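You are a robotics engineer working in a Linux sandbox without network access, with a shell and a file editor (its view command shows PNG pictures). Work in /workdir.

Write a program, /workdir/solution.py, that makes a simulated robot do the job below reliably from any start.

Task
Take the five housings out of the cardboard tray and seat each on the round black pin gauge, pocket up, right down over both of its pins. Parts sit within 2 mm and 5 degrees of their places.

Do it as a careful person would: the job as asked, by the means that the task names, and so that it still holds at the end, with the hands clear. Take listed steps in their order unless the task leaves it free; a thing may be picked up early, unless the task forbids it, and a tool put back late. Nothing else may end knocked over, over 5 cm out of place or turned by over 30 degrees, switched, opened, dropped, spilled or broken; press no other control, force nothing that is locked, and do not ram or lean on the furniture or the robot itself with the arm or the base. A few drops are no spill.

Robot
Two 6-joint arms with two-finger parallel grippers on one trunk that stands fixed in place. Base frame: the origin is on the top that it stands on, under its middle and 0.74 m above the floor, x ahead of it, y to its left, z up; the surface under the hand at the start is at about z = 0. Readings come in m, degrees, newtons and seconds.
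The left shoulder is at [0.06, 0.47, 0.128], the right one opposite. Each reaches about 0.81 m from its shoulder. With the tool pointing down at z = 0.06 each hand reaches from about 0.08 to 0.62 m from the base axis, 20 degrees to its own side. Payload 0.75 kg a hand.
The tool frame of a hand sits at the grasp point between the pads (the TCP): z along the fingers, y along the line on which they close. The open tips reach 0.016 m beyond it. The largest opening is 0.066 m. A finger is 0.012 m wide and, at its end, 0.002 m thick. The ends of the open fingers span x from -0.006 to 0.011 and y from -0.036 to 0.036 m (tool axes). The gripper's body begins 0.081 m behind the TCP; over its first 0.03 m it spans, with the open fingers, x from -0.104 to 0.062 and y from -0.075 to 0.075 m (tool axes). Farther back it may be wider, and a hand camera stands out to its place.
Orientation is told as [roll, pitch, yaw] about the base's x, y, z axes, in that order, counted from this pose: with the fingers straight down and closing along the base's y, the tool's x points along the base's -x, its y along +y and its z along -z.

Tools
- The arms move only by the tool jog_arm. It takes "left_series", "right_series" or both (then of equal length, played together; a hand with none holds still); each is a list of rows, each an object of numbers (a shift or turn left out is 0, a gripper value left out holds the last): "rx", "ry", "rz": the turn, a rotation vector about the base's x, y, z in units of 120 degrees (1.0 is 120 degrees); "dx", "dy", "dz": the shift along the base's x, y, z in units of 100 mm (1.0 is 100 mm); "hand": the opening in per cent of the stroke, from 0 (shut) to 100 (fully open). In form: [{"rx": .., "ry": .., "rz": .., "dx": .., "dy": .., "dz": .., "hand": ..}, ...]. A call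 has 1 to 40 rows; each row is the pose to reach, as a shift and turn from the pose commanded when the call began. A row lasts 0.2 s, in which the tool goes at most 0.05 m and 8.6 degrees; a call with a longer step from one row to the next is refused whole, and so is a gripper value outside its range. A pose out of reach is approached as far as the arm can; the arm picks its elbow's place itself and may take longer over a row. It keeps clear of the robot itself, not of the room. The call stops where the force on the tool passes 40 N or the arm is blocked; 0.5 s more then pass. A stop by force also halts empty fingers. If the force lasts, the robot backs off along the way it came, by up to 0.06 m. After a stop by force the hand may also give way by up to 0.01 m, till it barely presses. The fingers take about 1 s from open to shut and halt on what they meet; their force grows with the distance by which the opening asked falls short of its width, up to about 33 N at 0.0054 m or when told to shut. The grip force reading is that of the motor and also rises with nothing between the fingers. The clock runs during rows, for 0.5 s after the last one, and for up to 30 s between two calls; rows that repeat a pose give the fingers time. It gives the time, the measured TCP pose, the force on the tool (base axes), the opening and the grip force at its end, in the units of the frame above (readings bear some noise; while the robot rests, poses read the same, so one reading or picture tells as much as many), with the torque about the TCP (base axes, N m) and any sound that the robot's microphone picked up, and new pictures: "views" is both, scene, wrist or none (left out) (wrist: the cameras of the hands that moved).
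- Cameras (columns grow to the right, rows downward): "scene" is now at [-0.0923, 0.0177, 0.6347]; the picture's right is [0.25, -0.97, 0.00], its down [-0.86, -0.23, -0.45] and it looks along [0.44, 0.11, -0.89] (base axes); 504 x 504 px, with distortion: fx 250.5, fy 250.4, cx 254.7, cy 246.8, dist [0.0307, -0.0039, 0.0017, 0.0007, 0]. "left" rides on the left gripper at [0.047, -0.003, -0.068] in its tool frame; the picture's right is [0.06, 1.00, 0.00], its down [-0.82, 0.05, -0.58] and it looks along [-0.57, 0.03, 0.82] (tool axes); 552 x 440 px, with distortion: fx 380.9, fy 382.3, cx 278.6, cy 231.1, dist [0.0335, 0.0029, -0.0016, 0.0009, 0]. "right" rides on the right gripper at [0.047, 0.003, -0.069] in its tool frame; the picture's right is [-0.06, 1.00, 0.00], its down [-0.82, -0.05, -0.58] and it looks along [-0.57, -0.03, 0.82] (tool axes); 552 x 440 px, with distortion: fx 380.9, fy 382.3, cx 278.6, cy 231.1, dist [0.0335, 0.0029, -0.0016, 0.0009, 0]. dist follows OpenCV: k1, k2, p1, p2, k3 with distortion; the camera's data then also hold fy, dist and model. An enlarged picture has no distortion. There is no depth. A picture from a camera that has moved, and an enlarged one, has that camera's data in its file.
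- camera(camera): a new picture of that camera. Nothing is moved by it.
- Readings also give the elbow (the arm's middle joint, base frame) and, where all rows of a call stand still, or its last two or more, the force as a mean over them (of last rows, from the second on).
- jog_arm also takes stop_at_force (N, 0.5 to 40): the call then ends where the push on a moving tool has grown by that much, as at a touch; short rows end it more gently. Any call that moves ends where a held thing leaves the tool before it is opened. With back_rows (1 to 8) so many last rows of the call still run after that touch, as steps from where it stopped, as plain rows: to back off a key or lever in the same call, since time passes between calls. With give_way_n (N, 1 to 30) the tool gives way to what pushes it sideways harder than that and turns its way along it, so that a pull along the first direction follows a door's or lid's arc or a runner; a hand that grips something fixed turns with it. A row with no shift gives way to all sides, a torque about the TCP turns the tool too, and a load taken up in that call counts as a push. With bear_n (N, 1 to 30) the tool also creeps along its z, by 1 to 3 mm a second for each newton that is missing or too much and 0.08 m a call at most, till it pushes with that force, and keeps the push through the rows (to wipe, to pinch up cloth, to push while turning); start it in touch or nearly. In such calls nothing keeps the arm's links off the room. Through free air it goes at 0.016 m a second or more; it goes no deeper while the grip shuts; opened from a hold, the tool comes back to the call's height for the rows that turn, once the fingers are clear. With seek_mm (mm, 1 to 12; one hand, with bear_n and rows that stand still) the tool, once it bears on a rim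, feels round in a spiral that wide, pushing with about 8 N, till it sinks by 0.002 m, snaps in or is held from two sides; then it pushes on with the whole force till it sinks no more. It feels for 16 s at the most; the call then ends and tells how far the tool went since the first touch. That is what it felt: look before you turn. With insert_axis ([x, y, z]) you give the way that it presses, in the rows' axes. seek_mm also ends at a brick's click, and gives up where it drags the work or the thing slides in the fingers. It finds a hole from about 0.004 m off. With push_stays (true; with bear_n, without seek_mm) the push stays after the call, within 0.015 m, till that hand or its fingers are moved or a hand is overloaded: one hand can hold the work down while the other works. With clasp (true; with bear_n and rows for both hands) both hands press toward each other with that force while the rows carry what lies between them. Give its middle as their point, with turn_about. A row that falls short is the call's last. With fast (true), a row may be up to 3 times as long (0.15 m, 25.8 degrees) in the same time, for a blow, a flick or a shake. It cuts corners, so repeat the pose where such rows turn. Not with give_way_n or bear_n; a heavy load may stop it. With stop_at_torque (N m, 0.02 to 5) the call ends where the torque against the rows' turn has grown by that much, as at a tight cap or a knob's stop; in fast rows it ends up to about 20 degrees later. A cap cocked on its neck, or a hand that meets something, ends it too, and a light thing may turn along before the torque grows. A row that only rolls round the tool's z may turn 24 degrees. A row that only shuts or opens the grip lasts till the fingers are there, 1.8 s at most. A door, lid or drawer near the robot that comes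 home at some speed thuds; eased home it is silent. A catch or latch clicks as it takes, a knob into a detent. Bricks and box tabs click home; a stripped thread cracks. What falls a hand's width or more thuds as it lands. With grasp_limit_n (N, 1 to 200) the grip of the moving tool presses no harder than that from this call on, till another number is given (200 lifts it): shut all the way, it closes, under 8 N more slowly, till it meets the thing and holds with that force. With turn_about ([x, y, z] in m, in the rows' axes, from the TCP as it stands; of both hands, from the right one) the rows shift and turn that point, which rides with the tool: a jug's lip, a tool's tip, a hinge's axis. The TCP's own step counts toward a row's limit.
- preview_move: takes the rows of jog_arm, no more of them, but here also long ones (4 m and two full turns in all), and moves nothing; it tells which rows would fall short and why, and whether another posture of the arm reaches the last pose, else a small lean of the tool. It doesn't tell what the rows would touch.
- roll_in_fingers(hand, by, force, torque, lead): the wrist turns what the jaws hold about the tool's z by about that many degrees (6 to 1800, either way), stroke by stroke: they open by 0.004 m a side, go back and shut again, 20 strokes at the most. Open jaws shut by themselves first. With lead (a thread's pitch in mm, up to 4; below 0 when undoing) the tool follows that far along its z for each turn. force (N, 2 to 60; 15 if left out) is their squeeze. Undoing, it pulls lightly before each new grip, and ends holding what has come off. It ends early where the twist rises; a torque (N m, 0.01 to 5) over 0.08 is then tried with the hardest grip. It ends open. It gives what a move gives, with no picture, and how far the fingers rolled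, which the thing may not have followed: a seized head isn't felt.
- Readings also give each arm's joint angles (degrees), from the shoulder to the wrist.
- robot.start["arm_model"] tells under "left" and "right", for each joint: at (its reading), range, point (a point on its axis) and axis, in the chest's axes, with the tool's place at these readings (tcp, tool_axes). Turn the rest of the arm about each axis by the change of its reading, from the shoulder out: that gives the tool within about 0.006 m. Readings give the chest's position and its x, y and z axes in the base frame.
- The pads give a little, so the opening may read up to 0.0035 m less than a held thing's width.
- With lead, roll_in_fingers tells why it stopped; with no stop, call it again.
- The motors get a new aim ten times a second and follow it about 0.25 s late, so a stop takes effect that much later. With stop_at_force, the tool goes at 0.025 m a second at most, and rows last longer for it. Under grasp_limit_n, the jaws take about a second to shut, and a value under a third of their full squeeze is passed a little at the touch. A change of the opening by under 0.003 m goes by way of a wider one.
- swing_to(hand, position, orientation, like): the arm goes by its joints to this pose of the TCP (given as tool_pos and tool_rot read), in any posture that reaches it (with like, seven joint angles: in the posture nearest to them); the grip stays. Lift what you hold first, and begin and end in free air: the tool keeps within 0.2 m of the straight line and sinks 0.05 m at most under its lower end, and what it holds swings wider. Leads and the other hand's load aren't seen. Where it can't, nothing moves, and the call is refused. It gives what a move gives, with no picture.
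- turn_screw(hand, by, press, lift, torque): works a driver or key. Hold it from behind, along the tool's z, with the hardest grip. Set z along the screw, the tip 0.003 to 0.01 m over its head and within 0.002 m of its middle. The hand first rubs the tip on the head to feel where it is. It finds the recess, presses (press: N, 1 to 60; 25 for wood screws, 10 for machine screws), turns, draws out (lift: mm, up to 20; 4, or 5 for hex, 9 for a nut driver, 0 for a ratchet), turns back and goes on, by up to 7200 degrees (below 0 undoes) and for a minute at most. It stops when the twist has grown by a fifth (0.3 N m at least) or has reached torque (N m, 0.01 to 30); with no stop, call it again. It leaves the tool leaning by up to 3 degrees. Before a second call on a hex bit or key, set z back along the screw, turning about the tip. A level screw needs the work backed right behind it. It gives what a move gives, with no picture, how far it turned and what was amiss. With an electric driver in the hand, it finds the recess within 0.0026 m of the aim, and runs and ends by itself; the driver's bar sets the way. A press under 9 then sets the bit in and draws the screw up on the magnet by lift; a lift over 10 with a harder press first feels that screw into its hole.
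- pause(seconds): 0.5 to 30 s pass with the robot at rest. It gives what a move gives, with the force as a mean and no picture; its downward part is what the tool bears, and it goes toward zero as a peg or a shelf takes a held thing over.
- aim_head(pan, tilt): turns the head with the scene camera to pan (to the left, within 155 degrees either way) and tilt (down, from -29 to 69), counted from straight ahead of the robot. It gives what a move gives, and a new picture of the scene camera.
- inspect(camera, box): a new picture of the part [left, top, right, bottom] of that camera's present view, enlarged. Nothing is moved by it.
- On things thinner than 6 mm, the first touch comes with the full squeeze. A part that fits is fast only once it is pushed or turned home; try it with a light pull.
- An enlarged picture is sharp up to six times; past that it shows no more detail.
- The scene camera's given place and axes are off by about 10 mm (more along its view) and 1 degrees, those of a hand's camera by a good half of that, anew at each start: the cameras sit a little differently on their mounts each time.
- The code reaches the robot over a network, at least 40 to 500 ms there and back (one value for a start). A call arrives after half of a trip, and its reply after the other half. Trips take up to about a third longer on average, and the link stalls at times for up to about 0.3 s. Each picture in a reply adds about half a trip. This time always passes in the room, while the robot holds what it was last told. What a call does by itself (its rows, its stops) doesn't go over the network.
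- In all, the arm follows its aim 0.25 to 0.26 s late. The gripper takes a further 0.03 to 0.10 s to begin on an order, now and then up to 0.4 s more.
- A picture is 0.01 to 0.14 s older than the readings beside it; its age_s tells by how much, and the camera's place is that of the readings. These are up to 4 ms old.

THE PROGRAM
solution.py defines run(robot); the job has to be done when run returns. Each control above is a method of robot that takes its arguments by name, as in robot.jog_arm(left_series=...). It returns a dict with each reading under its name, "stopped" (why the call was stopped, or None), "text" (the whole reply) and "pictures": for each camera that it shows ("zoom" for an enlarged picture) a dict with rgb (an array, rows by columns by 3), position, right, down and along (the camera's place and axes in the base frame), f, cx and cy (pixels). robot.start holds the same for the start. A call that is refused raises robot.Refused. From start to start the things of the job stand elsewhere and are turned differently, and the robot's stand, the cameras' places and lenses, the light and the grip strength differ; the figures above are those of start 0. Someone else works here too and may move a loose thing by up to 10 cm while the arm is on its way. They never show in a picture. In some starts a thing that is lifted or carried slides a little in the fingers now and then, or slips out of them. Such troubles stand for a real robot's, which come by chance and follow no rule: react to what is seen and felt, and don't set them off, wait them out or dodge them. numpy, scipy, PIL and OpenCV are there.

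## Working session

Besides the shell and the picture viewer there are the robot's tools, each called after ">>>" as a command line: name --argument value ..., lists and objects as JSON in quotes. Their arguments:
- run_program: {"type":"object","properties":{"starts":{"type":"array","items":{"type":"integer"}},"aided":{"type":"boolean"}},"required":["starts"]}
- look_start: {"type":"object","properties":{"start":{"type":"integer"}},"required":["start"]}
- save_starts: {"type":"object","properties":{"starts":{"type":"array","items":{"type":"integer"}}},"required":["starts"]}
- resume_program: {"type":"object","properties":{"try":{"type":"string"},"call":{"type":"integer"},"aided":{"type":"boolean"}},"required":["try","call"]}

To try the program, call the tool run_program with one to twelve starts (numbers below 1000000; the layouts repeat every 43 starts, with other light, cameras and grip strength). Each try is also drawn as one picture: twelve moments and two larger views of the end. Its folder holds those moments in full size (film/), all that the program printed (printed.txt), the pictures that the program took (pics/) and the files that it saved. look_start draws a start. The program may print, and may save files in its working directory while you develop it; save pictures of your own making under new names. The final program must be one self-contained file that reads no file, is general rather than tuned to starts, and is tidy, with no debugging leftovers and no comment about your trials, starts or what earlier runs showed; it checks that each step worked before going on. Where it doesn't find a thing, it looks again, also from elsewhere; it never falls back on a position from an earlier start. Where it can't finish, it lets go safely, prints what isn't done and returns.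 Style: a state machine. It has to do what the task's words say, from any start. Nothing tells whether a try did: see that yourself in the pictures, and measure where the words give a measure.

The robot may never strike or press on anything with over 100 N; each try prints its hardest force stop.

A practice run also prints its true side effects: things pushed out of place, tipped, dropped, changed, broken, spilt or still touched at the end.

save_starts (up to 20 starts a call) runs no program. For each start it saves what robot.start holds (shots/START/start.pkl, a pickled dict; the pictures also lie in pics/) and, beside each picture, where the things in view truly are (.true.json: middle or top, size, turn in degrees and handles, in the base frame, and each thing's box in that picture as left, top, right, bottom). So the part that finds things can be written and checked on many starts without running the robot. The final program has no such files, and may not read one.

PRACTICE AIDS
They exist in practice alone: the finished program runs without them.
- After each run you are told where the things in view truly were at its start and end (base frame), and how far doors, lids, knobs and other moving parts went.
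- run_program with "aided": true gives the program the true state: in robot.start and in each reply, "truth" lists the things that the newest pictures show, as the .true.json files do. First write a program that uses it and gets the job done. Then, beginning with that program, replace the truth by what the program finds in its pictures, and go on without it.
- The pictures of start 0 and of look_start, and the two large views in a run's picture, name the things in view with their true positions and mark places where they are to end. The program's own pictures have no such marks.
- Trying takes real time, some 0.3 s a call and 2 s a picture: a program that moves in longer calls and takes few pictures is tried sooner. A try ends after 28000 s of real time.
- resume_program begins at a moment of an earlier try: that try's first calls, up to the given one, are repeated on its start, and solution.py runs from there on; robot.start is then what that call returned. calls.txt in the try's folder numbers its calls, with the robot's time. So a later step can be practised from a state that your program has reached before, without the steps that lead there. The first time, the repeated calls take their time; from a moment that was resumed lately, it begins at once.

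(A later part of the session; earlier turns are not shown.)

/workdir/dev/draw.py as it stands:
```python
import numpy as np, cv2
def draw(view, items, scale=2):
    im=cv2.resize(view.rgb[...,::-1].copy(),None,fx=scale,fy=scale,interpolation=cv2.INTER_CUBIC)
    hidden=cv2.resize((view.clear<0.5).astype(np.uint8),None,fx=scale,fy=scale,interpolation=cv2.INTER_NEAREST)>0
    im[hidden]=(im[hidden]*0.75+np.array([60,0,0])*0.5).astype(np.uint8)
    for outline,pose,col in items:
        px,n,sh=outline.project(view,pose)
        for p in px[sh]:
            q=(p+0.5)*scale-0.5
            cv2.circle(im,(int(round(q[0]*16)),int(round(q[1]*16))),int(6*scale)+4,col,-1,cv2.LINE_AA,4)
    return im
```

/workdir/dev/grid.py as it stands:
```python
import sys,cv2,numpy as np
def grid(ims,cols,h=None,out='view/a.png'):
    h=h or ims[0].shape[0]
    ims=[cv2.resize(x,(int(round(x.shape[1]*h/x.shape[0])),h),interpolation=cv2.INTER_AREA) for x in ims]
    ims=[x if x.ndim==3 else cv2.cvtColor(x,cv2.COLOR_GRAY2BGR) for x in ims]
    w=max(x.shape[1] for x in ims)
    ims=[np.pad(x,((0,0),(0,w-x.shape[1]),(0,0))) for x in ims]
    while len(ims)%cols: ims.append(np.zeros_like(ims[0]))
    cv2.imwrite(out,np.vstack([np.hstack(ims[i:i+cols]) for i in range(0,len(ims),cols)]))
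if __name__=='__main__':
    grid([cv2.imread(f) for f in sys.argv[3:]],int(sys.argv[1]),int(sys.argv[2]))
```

```bash
cd /workdir && cat src/f_job.py
```

```text
# ---------------------------------------------------------------- the job

TRAVEL_HEIGHT = 0.11

FROM_THE_HEAD = leeway(0.006, 0.003, 1, 180)
AT_FIRST_SIGHT = leeway(0.004, 0.005, 5, 180)
AT_REST = leeway(0.005, 0.003, 1.5, 4)
IN_THE_FINGERS = leeway(0.006, 0.004, 4, 8)
AFTER_A_SLIDE = leeway(0.015, 0.008, 12, 24)


def misfit(pose, goal):
    """Level offset and height at the worse of the two holes, and tilt, of a housing against a pose."""
    relative = inverse(goal) @ pose
    holes = np.array([(0, 0, 0), (EAR_OFFSET, 0, 0)])
    offsets = place(relative, holes) - holes
    return np.linalg.norm(offsets[:, :2], axis=1).max(), offsets[:, 2].max(), tilt_of(relative)


def nearest_first(points, centre):
    return sorted(points, key=lambda point: np.linalg.norm(point[:2] - centre[:2]))


class Job:
    """The state machine. Each state is a method that returns the next state.

    prepare > locate_gauge > meet_gauge > survey > choose > approach > take > carry, and then
    either set_down > survey, or line_up > lower > release > check > survey, until finish.
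    sweep looks for a missing housing; recover and put_aside follow any trouble.
    """

    def __init__(self, robot):
        self.robot = robot
        self.arms = [Arm(robot, side) for side in ("left", "right")]
        self.head = Head(robot)
        self.bench = Bench([arm.chain.shoulder for arm in self.arms])
        self.seater = None      # the arm on the gauge's side
        self.move = None        # the carry under way
        self.held = None        # the pose of the housing in the grip frame
        self.stray = None       # a loose housing that only a hand camera has measured
        self.left_at = None     # where a housing last left the fingers, unless it is seated
        self.accounted = 0      # how many housings were known when last counted
        self.patience = 60      # spent by every move begun, every trouble and every vain search

    def run(self):
        state = self.prepare
        while state:
            try:
                state = state()
            except (Trouble, ValueError, self.robot.Refused) as trouble:
                print(f"{state.__name__}: {trouble}")
                self.patience -= 1
                state = self.recover if self.patience > -6 else None
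        missing = COUNT - len(self.bench.placed)
        print(f"Not done: {missing} of the {COUNT} housings not seated." if missing else "All housings are seated.")

    # ---- moving

    def parking(self, arm):
        return level_frame(arm.chain.shoulder * (1, 0.94, 0) + (0.24, 0, 0.2), 0) @ POINTING_DOWN

    def rise(self, arm):
        if arm.pose[2, 3] < TRAVEL_HEIGHT - 0.015:
            arm.glide(raised(arm.pose, TRAVEL_HEIGHT - arm.pose[2, 3]), 0.012)

    def park(self, but=None):
        for arm in self.arms:
            if arm is not but and spacing(arm.pose, self.parking(arm)) > 0.03:
                self.rise(arm)
                arm.glide(self.parking(arm))

    def go_to_look(self, arm, pose):
        self.park(but=arm)
        self.rise(arm)
        if arm.opening < STROKE - 0.002:
            arm.set_opening(STROKE)
        arm.glide(pose)
        return arm.look()

    def arms_near(self, point):
        return sorted(self.arms, key=lambda arm: np.linalg.norm(arm.chain.shoulder - point))

    def let_go(self):
        arm = self.move.arm
        arm.set_opening(self.move.grasp.opening)
        self.left_at, self.held = (arm.pose @ self.held)[:3, 3], None

    # ---- looking

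    def search(self, centre, half=0.13):
        """The loose housings that the head camera shows about a place."""
        bench = self.bench
        view = self.head.enlarge(centre, half + 0.02)
        bench.hide_walls(view)
        found = find_housings(view, centre[:2] - half, centre[:2] + half, 0, [1], FROM_THE_HEAD)
        for seen in found:
            position, sight = seen.pose[:3, 3], seen.pose[:3, 3] - view.eye
            seen.pose = level_frame(position + sight * (bench.floor_at(position) - position[2]) / sight[2], yaw_of(seen.pose))
        return [seen for seen in found if not bench.on_gauge(seen.pose[:3, 3])]

    def check_stations(self):
        """Strike off the seated housings that the head camera no longer shows."""
        bench = self.bench
        if bench.placed:
            view = self.head.enlarge(bench.gauge[:3, 3], 0.13)
            bench.placed = {number: pose for number, pose in bench.placed.items()
                            if measure_housing(view, pose, AT_REST).quality > 0.8 * GOOD_FIT}

    def sight_housing(self):
        """Measure the housing that the fingers are nearing."""
        move = self.move
        view = move.arm.look()
        self.bench.hide_walls(view)
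        seen = measure_housing(view, move.housing, AT_REST)
        if seen.quality < GOOD_FIT or misfit(seen.pose, move.housing)[0] > 0.006:
            raise Trouble("the housing is no longer where it was")
        self.take_in(seen.pose)

    def take_in(self, seen):
        """Correct the arm by a surveyed housing; a stray one is itself corrected."""
        if self.move.housing is self.stray:
            self.stray[:] = seen
        else:
            self.move.arm.correct(seen, self.move.housing)

    def sight_held(self):
        """Measure how the housing sits in the fingers; gives the picture without it."""
        arm = self.move.arm
        if not self.move.grasp.holds_at(arm.opening):
            raise Trouble("the fingers hold no housing")
        view = arm.look()
        seen = measure_housing(view, arm.pose @ self.held, IN_THE_FINGERS)
        if seen.quality < 0.72:
            seen = best_of(seen, measure_housing(view, arm.pose @ self.held, AFTER_A_SLIDE))
        if seen.quality < GOOD_FIT:
            raise Trouble("the housing does not show in the fingers")
        self.held = inverse(arm.pose) @ seen.pose
        hide_housing(view, seen.pose)
        return view

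    def sight_gauge(self, view, arm):
        """Measure the gauge, and correct the arm by it."""
        gauge = self.bench.gauge
        for pose in self.bench.housings():
            hide_housing(view, pose)
        seen = measure_gauge(view, gauge)
        if seen.quality < 0.6:
            seen = best_of(seen, find_gauge(view, gauge, 0.036, 10 * DEG))
        if seen.quality < 0.4:
            raise Trouble("the hand camera does not show the gauge")
        arm.correct(seen.pose, gauge)

    def enter(self, pose):
        """Enter a housing that a hand camera has measured, as seated or as a stray; gives the next state."""
        bench = self.bench
        for number in bench.free_stations():
            offset, height, tilt = misfit(pose, bench.station(number))
            if offset < 0.0018 and height < 0.0018 and tilt < 3.5 * DEG:
                bench.placed[number], self.left_at = bench.station(number), None
                return self.survey
        self.stray = pose
        bench.loose.append(pose)
        return self.choose

    # ---- states

    def prepare(self):
        """Park the arms and learn how their cameras sit."""
        for arm in self.arms:
            if not arm.calibrated:
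                arm.swing(arm.joints_for(moved(self.parking(arm), turn=(0, 0, self.patience % 3 * 40 * DEG))))
                arm.set_opening(0.05)
                arm.calibrate()
        return self.locate_gauge

    def locate_gauge(self):
        self.head.turn()
        for disc in find_discs(self.head.overview(), TABLE_LOW, TABLE_HIGH)[:4]:
            seen = find_gauge(self.head.enlarge(disc, 0.13), level_frame(disc, 0), 0.012, 36 * DEG)
            if seen.quality > GOOD_FIT:
                pose = self.head.level_by(seen.pose)
                self.bench.gauge = level_frame(pose[:3, 3], yaw_of(pose))
                return self.meet_gauge
        raise Trouble("the gauge is not in view")

    def meet_gauge(self):
        """Show the gauge to the nearer arm, which will seat the housings."""
        centre = self.bench.gauge[:3, 3]
        arm = self.arms_near(centre)[0]
        above = level_frame(centre, arm.chain.bearing(centre)) @ frame((-0.06, 0, 0.11)) @ POINTING_DOWN
        self.sight_gauge(self.go_to_look(arm, above), arm)
        self.seater = arm
        return self.survey

    def survey(self):
        """With the arms out of the way, find the tray and the housings."""
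        bench = self.bench
        self.move = self.stray = None
        self.park()
        wide = self.head.overview()
        self.check_stations()
        if len(bench.placed) == COUNT:
            return self.finish
        tray = find_tray(wide, TABLE_LOW, TABLE_HIGH)
        if tray is None or tray.quality < GOOD_FIT:
            self.head.turn()
            raise Trouble("the tray is not in view")
        bench.tray = tray.pose
        likely = [] if self.left_at is None else [self.left_at]
        likely += [place(bench.tray, (0, y, 0)) for y in (-0.11, 0.11)]
        for pose in bench.loose:
            if np.abs(np.array(likely) - pose[:3, 3]).max(1).min() > 0.12:
                likely.append(pose[:3, 3])
        wanted = self.accounted if self.accounted > len(bench.placed) else COUNT
        found = []
        for centre in likely + nearest_first(grid([0.12, 0.36, 0.6], span(0.48, 0.24), [0]), bench.tray[:3, 3]):
            found = distinct(found + self.search(centre))
            if len(found) + len(bench.placed) >= wanted:
                break
        bench.loose = [seen.pose for seen in found[:COUNT - len(bench.placed)]]
        bench.map_clutter(wide)
        if not bench.loose or len(bench.housings()) < self.accounted:
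            return self.sweep
        self.accounted = len(bench.housings())
        return self.choose

    def sweep(self):
        """Look with the hand cameras for a housing that the head camera does not show."""
        bench = self.bench
        first = bench.tray[:3, 3] if self.left_at is None else self.left_at * (1, 1, 0)
        for spot in [first] + nearest_first(grid(np.arange(0.12, 0.6, 0.14), span(0.5, 0.14), [0]), first):
            arm = self.arms_near(spot)[0]
            above = level_frame(spot, arm.chain.bearing(spot)) @ frame((-0.04, 0, 0.15)) @ POINTING_DOWN
            if arm.chain.reserve(above) < 0 or bench.clearance(place(above, gripper_points(STROKE)[1]), spot).min() < 0.02:
                continue
            view = self.go_to_look(arm, above)
            for seen in find_housings(view, spot[:2] - 0.12, spot[:2] + 0.12, 0, np.arange(0.94, 1.22, 0.03), AT_FIRST_SIGHT):
                if all(np.linalg.norm(seen.pose[:3, 3] - pose[:3, 3]) > 0.02 for pose in bench.housings()):
                    self.accounted = len(bench.housings()) + 1
                    return self.enter(seen.pose)
        self.accounted = len(bench.housings())
        self.patience -= 15
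        self.head.turn()
        raise Trouble("a housing is missing")

    def choose(self):
        """Plan the next carry: a stray first, then one that can be seated at once, then the nearest."""
        bench, seater = self.bench, self.seater
        self.patience -= 1
        if self.patience <= 0:
            return self.finish
        options = [(housing, plan_seating(bench, seater, housing)) for housing in bench.loose]
        options.sort(key=lambda option: (option[0] is not self.stray, not option[1], spacing(option[0], bench.gauge)))
        for housing, move in options:
            for arm in self.arms_near(housing[:3, 3]):
                move = move or plan_relay(bench, arm, seater, housing)
            if move:
                self.move = move
                return self.approach
        bench.failed_grasps.clear()
        self.patience -= 5
        raise Trouble("no housing can be reached")

    def approach(self):
        """From above the housing, make sure that it lies as planned."""
        move = self.move
        arm, housing = move.arm, move.housing
        view = self.go_to_look(arm, housing @ move.grasp.grip @ frame((0.012, 0, -0.1)))
        centre = housing[:2, 3]
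        found = find_housings(view, centre - 0.06, centre + 0.06, housing[2, 3], np.arange(0.88, 1.13, 0.03), AT_FIRST_SIGHT, 8)
        seen = min((seen.pose for seen in found), key=lambda pose: spacing(pose, housing), default=None)
        if seen is None or spacing(seen, housing) > 0.03:
            raise Trouble("the housing is not where it was")
        relative = inverse(housing) @ seen
        tilted, turned, shifted = tilt_of(relative) > 8 * DEG, abs(yaw_of(relative)) > 8 * DEG, spacing(seen, housing) > 0.006
        if tilted or (housing is self.stray and (turned or shifted)):
            self.bench.forget(housing)
            return self.enter(seen)
        if turned:
            housing[:] = housing @ level_frame((0, 0, 0), yaw_of(relative))
            return self.choose
        bias = arm.bias.copy()
        self.take_in(seen)
        if not shifted:
            return self.take
        self.park()
        if not any(spacing(again.pose, housing) < 0.003 for again in self.search(housing[:3, 3], 0.05)):
            arm.bias = bias
            raise Trouble("the housing has been moved")
        return self.choose

    def take(self):
        """Go down around the housing, looking on the way, and grip it."""
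        move, bench = self.move, self.bench
        arm, grasp = move.arm, move.grasp
        bench.failed_grasps.append((grasp, move.housing))
        arm.set_opening(grasp.opening)
        for distance in (0.06, 0.022, 0):
            arm.settle(move.housing @ grasp.grip @ frame((0, 0, -distance)), 2)
            self.sight_housing()
        grip = move.housing @ grasp.grip
        arm.settle(grip, 2)
        if np.linalg.norm(arm.pose[:3, 3] - grip[:3, 3]) > 0.003:
            raise Trouble("the fingers do not get down around the housing")
        arm.set_opening(0)
        self.held = inverse(arm.pose) @ move.housing
        try:
            self.sight_held()
        except Trouble:
            self.let_go()
            raise
        bench.failed_grasps.pop()
        bench.forget(move.housing)
        return self.carry

    def carry(self):
        move = self.move
        arm = move.arm
        height = max(self.bench.highest_between(move.housing, move.goal), move.housing[2, 3]) + 0.025
        arm.glide(raised(arm.pose, height - move.housing[2, 3]), 0.008)
        self.sight_held()
        arm.glide(raised(move.goal, height - move.goal[2, 3]) @ inverse(self.held))
        view = self.sight_held()
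        if move.station is None:
            return self.set_down
        self.sight_gauge(view, arm)
        return self.line_up

    def set_down(self):
        """Lower the housing until the bench holds the hand back, and let go."""
        arm, goal = self.move.arm, self.move.goal @ inverse(self.held)
        arm.glide(raised(goal, 0.012), 0.012)
        for height in (0.002, -0.005, -0.012, -0.019):
            arm.glide(raised(goal, height), 0.004, learn=False)
            if arm.pose[2, 3] - goal[2, 3] - height > 0.003:
                break
        arm.relax()
        self.let_go()
        return self.survey

    def line_up(self):
        """Bring both holes over their pins."""
        move = self.move
        arm = move.arm
        move.tries += 1
        for height in (0.028,) + (0.016,) * 6:
            above = raised(move.goal, height)
            arm.settle(above @ inverse(self.held))
            self.sight_gauge(self.sight_held(), arm)
            offset, _, tilt = misfit(arm.pose @ self.held, above)
            if height < 0.02 and offset < 0.0008 and tilt < 1.5 * DEG:
                return self.lower
        raise Trouble("the housing does not line up with the pins")

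    def lower(self):
        """Go down over the pins; lift and line up anew if the housing is held back."""
        move = self.move
        arm = move.arm
        for height in (0.009, 0.004, -0.003, -0.006):
            arm.nudge(raised(move.goal, height) @ inverse(self.held), learn=False)
            self.sight_gauge(self.sight_held(), arm)
            gap = misfit(arm.pose @ self.held, move.goal)[1]
            if gap < 0.001:
                return self.release
            if gap - height > 0.006:
                break
        if move.tries > 3:
            raise Trouble("the housing does not go down over the pins")
        arm.glide(raised(arm.pose, 0.028 - gap), 0.005)
        return self.line_up

    def release(self):
        arm = self.move.arm
        arm.relax()
        self.let_go()
        arm.glide(raised(arm.pose, 0.035), 0.006)
        return self.check

    def check(self):
        """Measure the released housing against the gauge."""
        arm = self.move.arm
        view = arm.look()
        seen = measure_housing(view, self.move.goal, IN_THE_FINGERS)
        if seen.quality < GOOD_FIT:
            raise Trouble("the housing is not on its pins")
        from_grip = inverse(arm.pose) @ seen.pose
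        hide_housing(view, seen.pose)
        self.sight_gauge(view, arm)
        return self.enter(arm.pose @ from_grip)

    def recover(self):
        """Get the hands free and clear, and go back to looking."""
        move = self.move
        if self.held is not None:
            self.left_at = (move.arm.pose @ self.held)[:3, 3]
            if move.grasp.holds_at(move.arm.opening) and self.patience > -3:
                return self.put_aside
            self.let_go()
        for arm in self.arms:
            arm.regain()
        if self.patience <= 0:
            return self.finish
        return self.survey if self.seater else self.prepare

    def put_aside(self):
        """Take the held housing to a free spot, so that it can be gripped afresh."""
        move, bench = self.move, self.bench
        arm = move.arm
        arm.regain()
        self.rise(arm)
        goal = choose_spot(bench, arm, move.grasp, self.seater, free_spots(bench, (arm, self.seater), None), None)
        move.goal = move.housing if goal is None else goal
        arm.glide(raised(move.goal, 0.09) @ inverse(self.held))
        return self.set_down

    def finish(self):
        self.park()


def run(robot):
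    Job(robot).run()
```

```bash
cd /workdir && cat dev/tail_dev.py dev/hl.py dev/sub.py; ls runs | tail -30; ls dev
```

```text
import pickle, time, os, traceback
_D = open('diag.txt', 'w'); _S = {'n': 0, 'view': None, 'img': None, 'k': 0, 'truth': None, 'tt': -1}
os.makedirs('ov', exist_ok=True)
def _say(*a):
    print(f"[{_S['n']}]", *a, file=_D, flush=True)
def _f(p): return f"({p[0,3]*1e3:.1f},{p[1,3]*1e3:.1f},{p[2,3]*1e3:.1f} y{yaw_of(p)/DEG:.1f} t{tilt_of(p)/DEG:.1f})"
def _d(a, b): return str((difference(a, b) * [1e3, 1e3, 1e3, 1/DEG, 1/DEG, 1/DEG]).round(1).tolist()).replace(' ', '')
def _truth():
    return ' '.join(f"{x['name'].split()[-1][:4]}({x['centre'][0]*1e3:.0f},{x['centre'][1]*1e3:.0f},{x['centre'][2]*1e3:.0f} y{x.get('yaw')} t{x.get('tilt')})" for x in _S['truth'] or [] if 'hous' in x['name'] or 'tray' in x['name'])
class Rec:
    def __init__(s, robot): s._r = robot; s.start = robot.start; s.Refused = robot.Refused; s.log = []
    def __getattr__(s, name):
        def call(**k):
            _S['n'] += 1
            r = getattr(s._r, name)(**k)
            light = dict(r)
            if light.get('pictures'):
                light['pictures'] = {c: dict(p, rgb=cv2.imencode('.png', p['rgb'])[1]) for c, p in r['pictures'].items()}
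            s.log.append((name, k, light)); _S['last'] = r
            if 'left_contact_force' in r: _S['r'] = r
            if r.get('truth'): _S['truth'] = r['truth']
            if r.get('stopped'): _say('STOPPED', r['stopped'])
            return r
        return call
def _draw(outline, pose, col):
    v = _S['view']
    if _S['img'] is None:
        _S['img'] = v.rgb[..., ::-1].copy()
    px, n, sh = outline.project(v, pose)
    for p in px[sh]: cv2.circle(_S['img'], (int(p[0]*16), int(p[1]*16)), 12, col, -1, cv2.LINE_AA, 4)
    cv2.imwrite(f"ov/{_S['k']:04d}.jpg", _S['img'])
_views = []
_look = Arm.look
def look(self):
    v = _look(self); _S.update(view=v, img=None, k=_S['n'])
    j = _S['job']; b = j.bench
    _views.append(dict(n=_S['n'], side=self.side, pose=v.pose.copy(), grip=self.pose, opening=self.opening, held=None if j.held is None else j.held.copy(), gauge=b.gauge, tray=b.tray, placed=dict(b.placed), loose=[p.copy() for p in b.loose], housing=j.move.housing.copy() if j.move else None, state=_S.get('state')))
    cv2.imwrite(f"ov/{_S['k']:04d}.jpg", v.rgb[..., ::-1]); return v
Arm.look = look
_correct = Arm.correct
def correct(self, seen, actual):
    g = actual is _S['job'].bench.gauge; o = GAUGE if g else HOUSING; v = _S['view']
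    _draw(o, seen, (0, 255, 0))
    q = (PINS if g else HOUSING).quality(v, seen, 0.17)
    d = _d(seen, actual); _correct(self, seen, actual)
    j = _S['job']; extra = ''
    if g and j.held is not None and j.move: extra = 'held-goal ' + _d(self.pose @ j.held, j.move.goal)
    elif not g and j.move: extra = 'grip-goal ' + _d(self.pose, j.move.housing @ j.move.grasp.grip)
    _say('   ', 'gauge' if g else 'housing', f'q{q:.2f}', 'off', d, extra, 'F', str(_S['r'][self.side + '_contact_force']).replace(' ', ''))
Arm.correct = correct
_mh = measure_housing
def measure_housing(view, pose, slack):
    r = _mh(view, pose, slack); _S['seen'] = r
    if _S.get('state') == 'survey' and slack is AT_REST: _say('    station', f'q{r.quality:.2f}', _d(r.pose, pose))
    elif slack is AFTER_A_SLIDE or (r.quality < GOOD_FIT and slack[5] < 3): _say('    weak/wide', f'q{r.quality:.2f}', _d(r.pose, pose))
    return r
_fh = find_housings
def find_housings(view, *a, **k):
    r = _fh(view, *a, **k)
    if view is _S['view']:
        for s in r: _draw(HOUSING, s.pose, (255, 255, 0))
        _say('    found', [f'{_f(s.pose)} q{s.quality:.2f}' for s in r])
    return r
_enter = Job.enter
def enter(self, pose):
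    _say('    enter', _f(pose), _d(pose, min((self.bench.station(k) for k in range(5)), key=lambda s: spacing(s, pose))))
    return _enter(self, pose)
Job.enter = enter
def _wrap(name):
    f = getattr(Job, name)
    def g(self, *a, **k):
        _say(name, f"t={_S['r']['t']:.0f}" if 'r' in _S else ''); _S['state'] = name
        try: r = f(self, *a, **k)
        except BaseException as e:
            _say('TROUBLE', name, repr(e), '| truth', _truth())
            if not isinstance(e, Trouble): traceback.print_exc(file=_D); _D.flush()
            raise
        if name == 'survey': _say('   loose', *[_f(p) for p in self.bench.loose], 'placed', list(self.bench.placed))
        if name == 'choose' and self.move:
            m = self.move; _say('   move', m.arm.side, _f(m.housing), 'pinch' if m.grasp.pinch else 'diam', round(m.grasp.angle/DEG), round(m.grasp.lean/DEG), f'merit {m.grasp.merit(self.bench, m.arm, m.housing, m.housing)*1e3:.1f}', '->', _f(m.goal), m.station)
        return r
    g.__name__ = name
    setattr(Job, name, g)
for _n in [n for n in Job.__dict__ if n in 'prepare locate_gauge meet_gauge survey choose approach confirm take carry set_down line_up lower release recover sweep check finish put_aside turn_over'.split()]: _wrap(_n)
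_ov = Head.overview
def overview(self):
    r = _ov(self)
    if _S['truth']: _say('   truth', _truth())
    return r
Head.overview = overview
_sh = Job.sight_held
def sight_held(self):
    old = self.held; arm = self.move.arm
    keep = {}
    global hide_housing
    hh = hide_housing
    def spy(view, pose):
        keep['q'] = HOUSING.quality(view, pose); _draw(HOUSING, pose, (0, 0, 255)); hh(view, pose)
    hide_housing = spy
    try: v = _sh(self)
    finally: hide_housing = hh
    c = np.abs(difference(self.held, old) * [1e3, 1e3, 1e3, 1/DEG, 1/DEG, 1/DEG]).max()
    _say('    held', f"q{keep['q']:.2f}", ('CHANGE ' + _d(self.held, old)) if c > 1 else '', 'vs plan', _d(self.held, inverse(self.move.grasp.grip)), 'w', arm.opening, 'z', round((arm.pose @ self.held)[2, 3]*1e3, 1))
    return v
Job.sight_held = sight_held
def run(robot):
    rec = Rec(robot); job = Job(rec); _S['job'] = job; t = time.process_time()
    try: job.run()
    finally:
        _say('END cpu', round(time.process_time() - t), 'patience', job.patience, 'placed', len(job.bench.placed), 't', _S['r']['t'])
        pickle.dump((robot.start, rec.log), open('log.pkl', 'wb')); pickle.dump(_views, open('views.pkl', 'wb'))
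# helpers for logged hand views
import sys,pickle; sys.path.insert(0,'/workdir/dev')
from lib import *
from draw import draw
from grid import grid as montage
def pic(p): return p if p['rgb'].ndim==3 else dict(p,rgb=cv2.imdecode(p['rgb'],1))
def load(d): return pickle.load(open(f'/workdir/runs/{d}/log.pkl','rb'))
def handview(log,n):
    name,k,r=log[n-1]; side=k['camera']; p=pic(r['pictures'][side])
    return View(p,camera_pose(p)),r,side
def sub(path, old, new):
    s=open(path).read(); assert s.count(old)==1,(path,old,s.count(old)); open(path,'w').write(s.replace(old,new))
A,B,C,D,E,F=['/workdir/src/'+n+'.py' for n in('a_geometry','b_vision','c_arm','d_bench','e_plan','f_job')]
007_start0
008_start0
009_start0
009_start3
009_start5
010_start0
010_start3
010_start5
010_start9
011_start0
011_start1
011_start31
011_start34
011_start40
011_start9
012_start0
013_start0
014_start0
015_start0
015_start1
015_start12
015_start14
015_start17
015_start28
015_start31
015_start34
015_start40
015_start41
015_start6
015_start9
b1.py
common.py
draw.py
e1.py
f1.py
f2.py
fi.py
g1.pkl
g1.py
g2.py
grid.py
gv.pkl
h1.pkl
h1.py
h2.pkl
h2.py
hl.py
hv.pkl
kin.py
lib.py
mont.py
p1.py
plot.py
ref14.pkl
s1.py
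s2.py
stat.py
sub.py
t1.py
t2.py
t3.py
t4.py
t5.py
t6.py
t7.py
tail_ctl.py
tail_dev.py
tail_survey.py
v1.py
v2.py
v3.py
v4.py
v5.py
v6.py
```

```bash
cd /workdir && grep -h -A3 "\] carry" runs/015_start*/diag.txt | grep "gauge" | awk '{print $3,$5}' | head -70; cat dev/draw.py; cat dev/grid.py
```

```text
q0.73 [0.4,-1.6,0.3,-0.0,-0.1,-0.1]
q0.82 [0.8,-1.8,-0.1,-0.2,0.0,0.0]
q0.86 [-0.4,-1.0,0.5,-0.5,0.2,-0.2]
q0.98 [0.2,-0.2,0.6,0.6,0.6,-0.2]
q0.95 [-0.1,-0.7,1.4,-0.6,0.5,0.1]
q0.89 [4.5,3.9,2.1,-0.0,0.0,0.1]
q0.95 [2.8,2.9,1.5,-0.4,-0.2,-0.1]
q0.84 [5.3,3.4,0.9,0.7,-0.3,0.1]
carry hand
q0.97 [-4.7,1.0,-1.2,-1.1,-0.5,-0.3]
q0.95 [4.3,1.8,1.0,0.5,-0.9,0.1]
q0.83 [-5.8,-2.6,-0.6,-0.2,0.5,0.0]
q0.90 [-3.9,-7.8,-2.1,-0.7,0.1,0.1]
q0.89 [-2.3,-3.8,-0.4,-0.1,-0.3,0.0]
q0.96 [-1.3,-7.2,-2.4,-0.6,-0.4,-0.3]
q0.72 [-3.2,-1.8,-0.2,-0.1,-0.2,-0.1]
q0.86 [-4.0,-2.7,0.4,0.4,0.1,0.1]
q0.87 [-2.8,-2.1,1.2,-1.3,0.3,0.1]
q0.96 [-2.8,-1.8,1.0,0.4,1.0,-0.1]
q0.95 [-2.4,-2.4,1.4,-0.7,0.7,-0.2]
q0.78 [-1.3,-5.6,-0.4,-0.8,-0.3,-0.2]
q0.86 [0.3,-5.3,-0.9,-0.4,-0.6,-0.2]
q0.89 [-1.2,-1.9,-0.6,0.4,0.5,0.0]
q0.45 [13.0,-16.2,3.9,-4.2,2.4,11.0]
q0.95 [1.1,-1.8,-1.0,0.8,-0.1,-0.1]
q0.72 [1.2,-0.6,2.5,0.1,-0.4,-0.1]
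q0.85 [1.9,0.5,2.1,0.5,-0.3,-0.1]
q0.87 [-3.0,0.3,-0.5,-0.2,0.6,-0.0]
q0.97 [1.4,1.4,2.4,0.9,0.2,0.1]
q0.97 [-0.6,0.5,2.1,0.0,0.6,-0.1]
q0.76 [1.2,-4.6,1.6,-0.4,-0.2,-0.3]
q0.86 [1.2,-6.2,-0.0,-1.2,-0.1,0.1]
q0.86 [2.3,-2.0,1.3,0.4,-0.7,0.2]
q0.42 [13.5,-18.0,1.2,-5.5,-1.1,11.2]
q0.97 [1.1,-4.0,1.5,-1.1,-0.8,-0.3]
q0.96 [1.8,-2.7,1.2,-0.7,-1.0,-0.2]
q0.76 [2.7,-1.0,0.4,-0.5,0.1,0.1]
q0.85 [4.4,-0.5,1.1,0.1,-0.4,-0.1]
q0.87 [1.6,-1.5,0.2,0.2,-0.0,0.1]
q0.96 [2.7,0.9,0.3,0.5,-0.2,-0.3]
q0.98 [1.9,0.2,0.8,0.3,-0.2,-0.1]
q0.72 [-3.8,-2.7,1.2,-0.2,-0.0,-0.2]
q0.76 [-2.7,-3.6,1.8,-0.1,-0.0,-0.0]
q0.83 [-1.9,-1.0,1.8,0.1,-0.1,0.0]
q0.98 [-1.3,-2.4,1.7,0.7,-0.0,-0.4]
q0.97 [-1.6,-1.3,2.0,-0.1,0.2,0.0]
q0.72 [-2.7,-0.5,1.2,-0.3,0.1,-0.0]
q0.84 [1.0,-1.7,1.4,0.2,0.0,-0.1]
q0.89 [-0.7,-1.8,1.2,-0.3,0.2,-0.3]
q0.96 [0.5,-1.1,0.3,0.3,0.3,-0.2]
q0.98 [-0.1,-0.6,1.3,-0.1,0.4,0.0]
q0.73 [-0.1,-2.5,1.1,-0.8,-0.3,-0.3]
q0.85 [1.3,-1.0,1.9,0.6,-0.3,0.1]
q0.87 [-1.0,-0.9,0.7,-0.2,0.6,0.1]
q0.95 [0.8,-0.1,0.6,1.1,0.3,0.1]
q0.97 [-0.4,0.2,1.2,0.2,-0.3,0.3]
q0.86 [0.9,-3.3,0.8,-0.5,0.2,-0.1]
import numpy as np, cv2
def draw(view, items, scale=2):
    im=cv2.resize(view.rgb[...,::-1].copy(),None,fx=scale,fy=scale,interpolation=cv2.INTER_CUBIC)
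    hidden=cv2.resize((view.clear<0.5).astype(np.uint8),None,fx=scale,fy=scale,interpolation=cv2.INTER_NEAREST)>0
    im[hidden]=(im[hidden]*0.75+np.array([60,0,0])*0.5).astype(np.uint8)
    for outline,pose,col in items:
        px,n,sh=outline.project(view,pose)
        for p in px[sh]:
            q=(p+0.5)*scale-0.5
            cv2.circle(im,(int(round(q[0]*16)),int(round(q[1]*16))),int(6*scale)+4,col,-1,cv2.LINE_AA,4)
    return im
import sys,cv2,numpy as np
def grid(ims,cols,h=None,out='view/a.png'):
    h=h or ims[0].shape[0]
    ims=[cv2.resize(x,(int(round(x.shape[1]*h/x.shape[0])),h),interpolation=cv2.INTER_AREA) for x in ims]
    ims=[x if x.ndim==3 else cv2.cvtColor(x,cv2.COLOR_GRAY2BGR) for x in ims]
    w=max(x.shape[1] for x in ims)
    ims=[np.pad(x,((0,0),(0,w-x.shape[1]),(0,0))) for x in ims]
    while len(ims)%cols: ims.append(np.zeros_like(ims[0]))
    cv2.imwrite(out,np.vstack([np.hstack(ims[i:i+cols]) for i in range(0,len(ims),cols)]))
if __name__=='__main__':
    grid([cv2.imread(f) for f in sys.argv[3:]],int(sys.argv[1]),int(sys.argv[2]))
```

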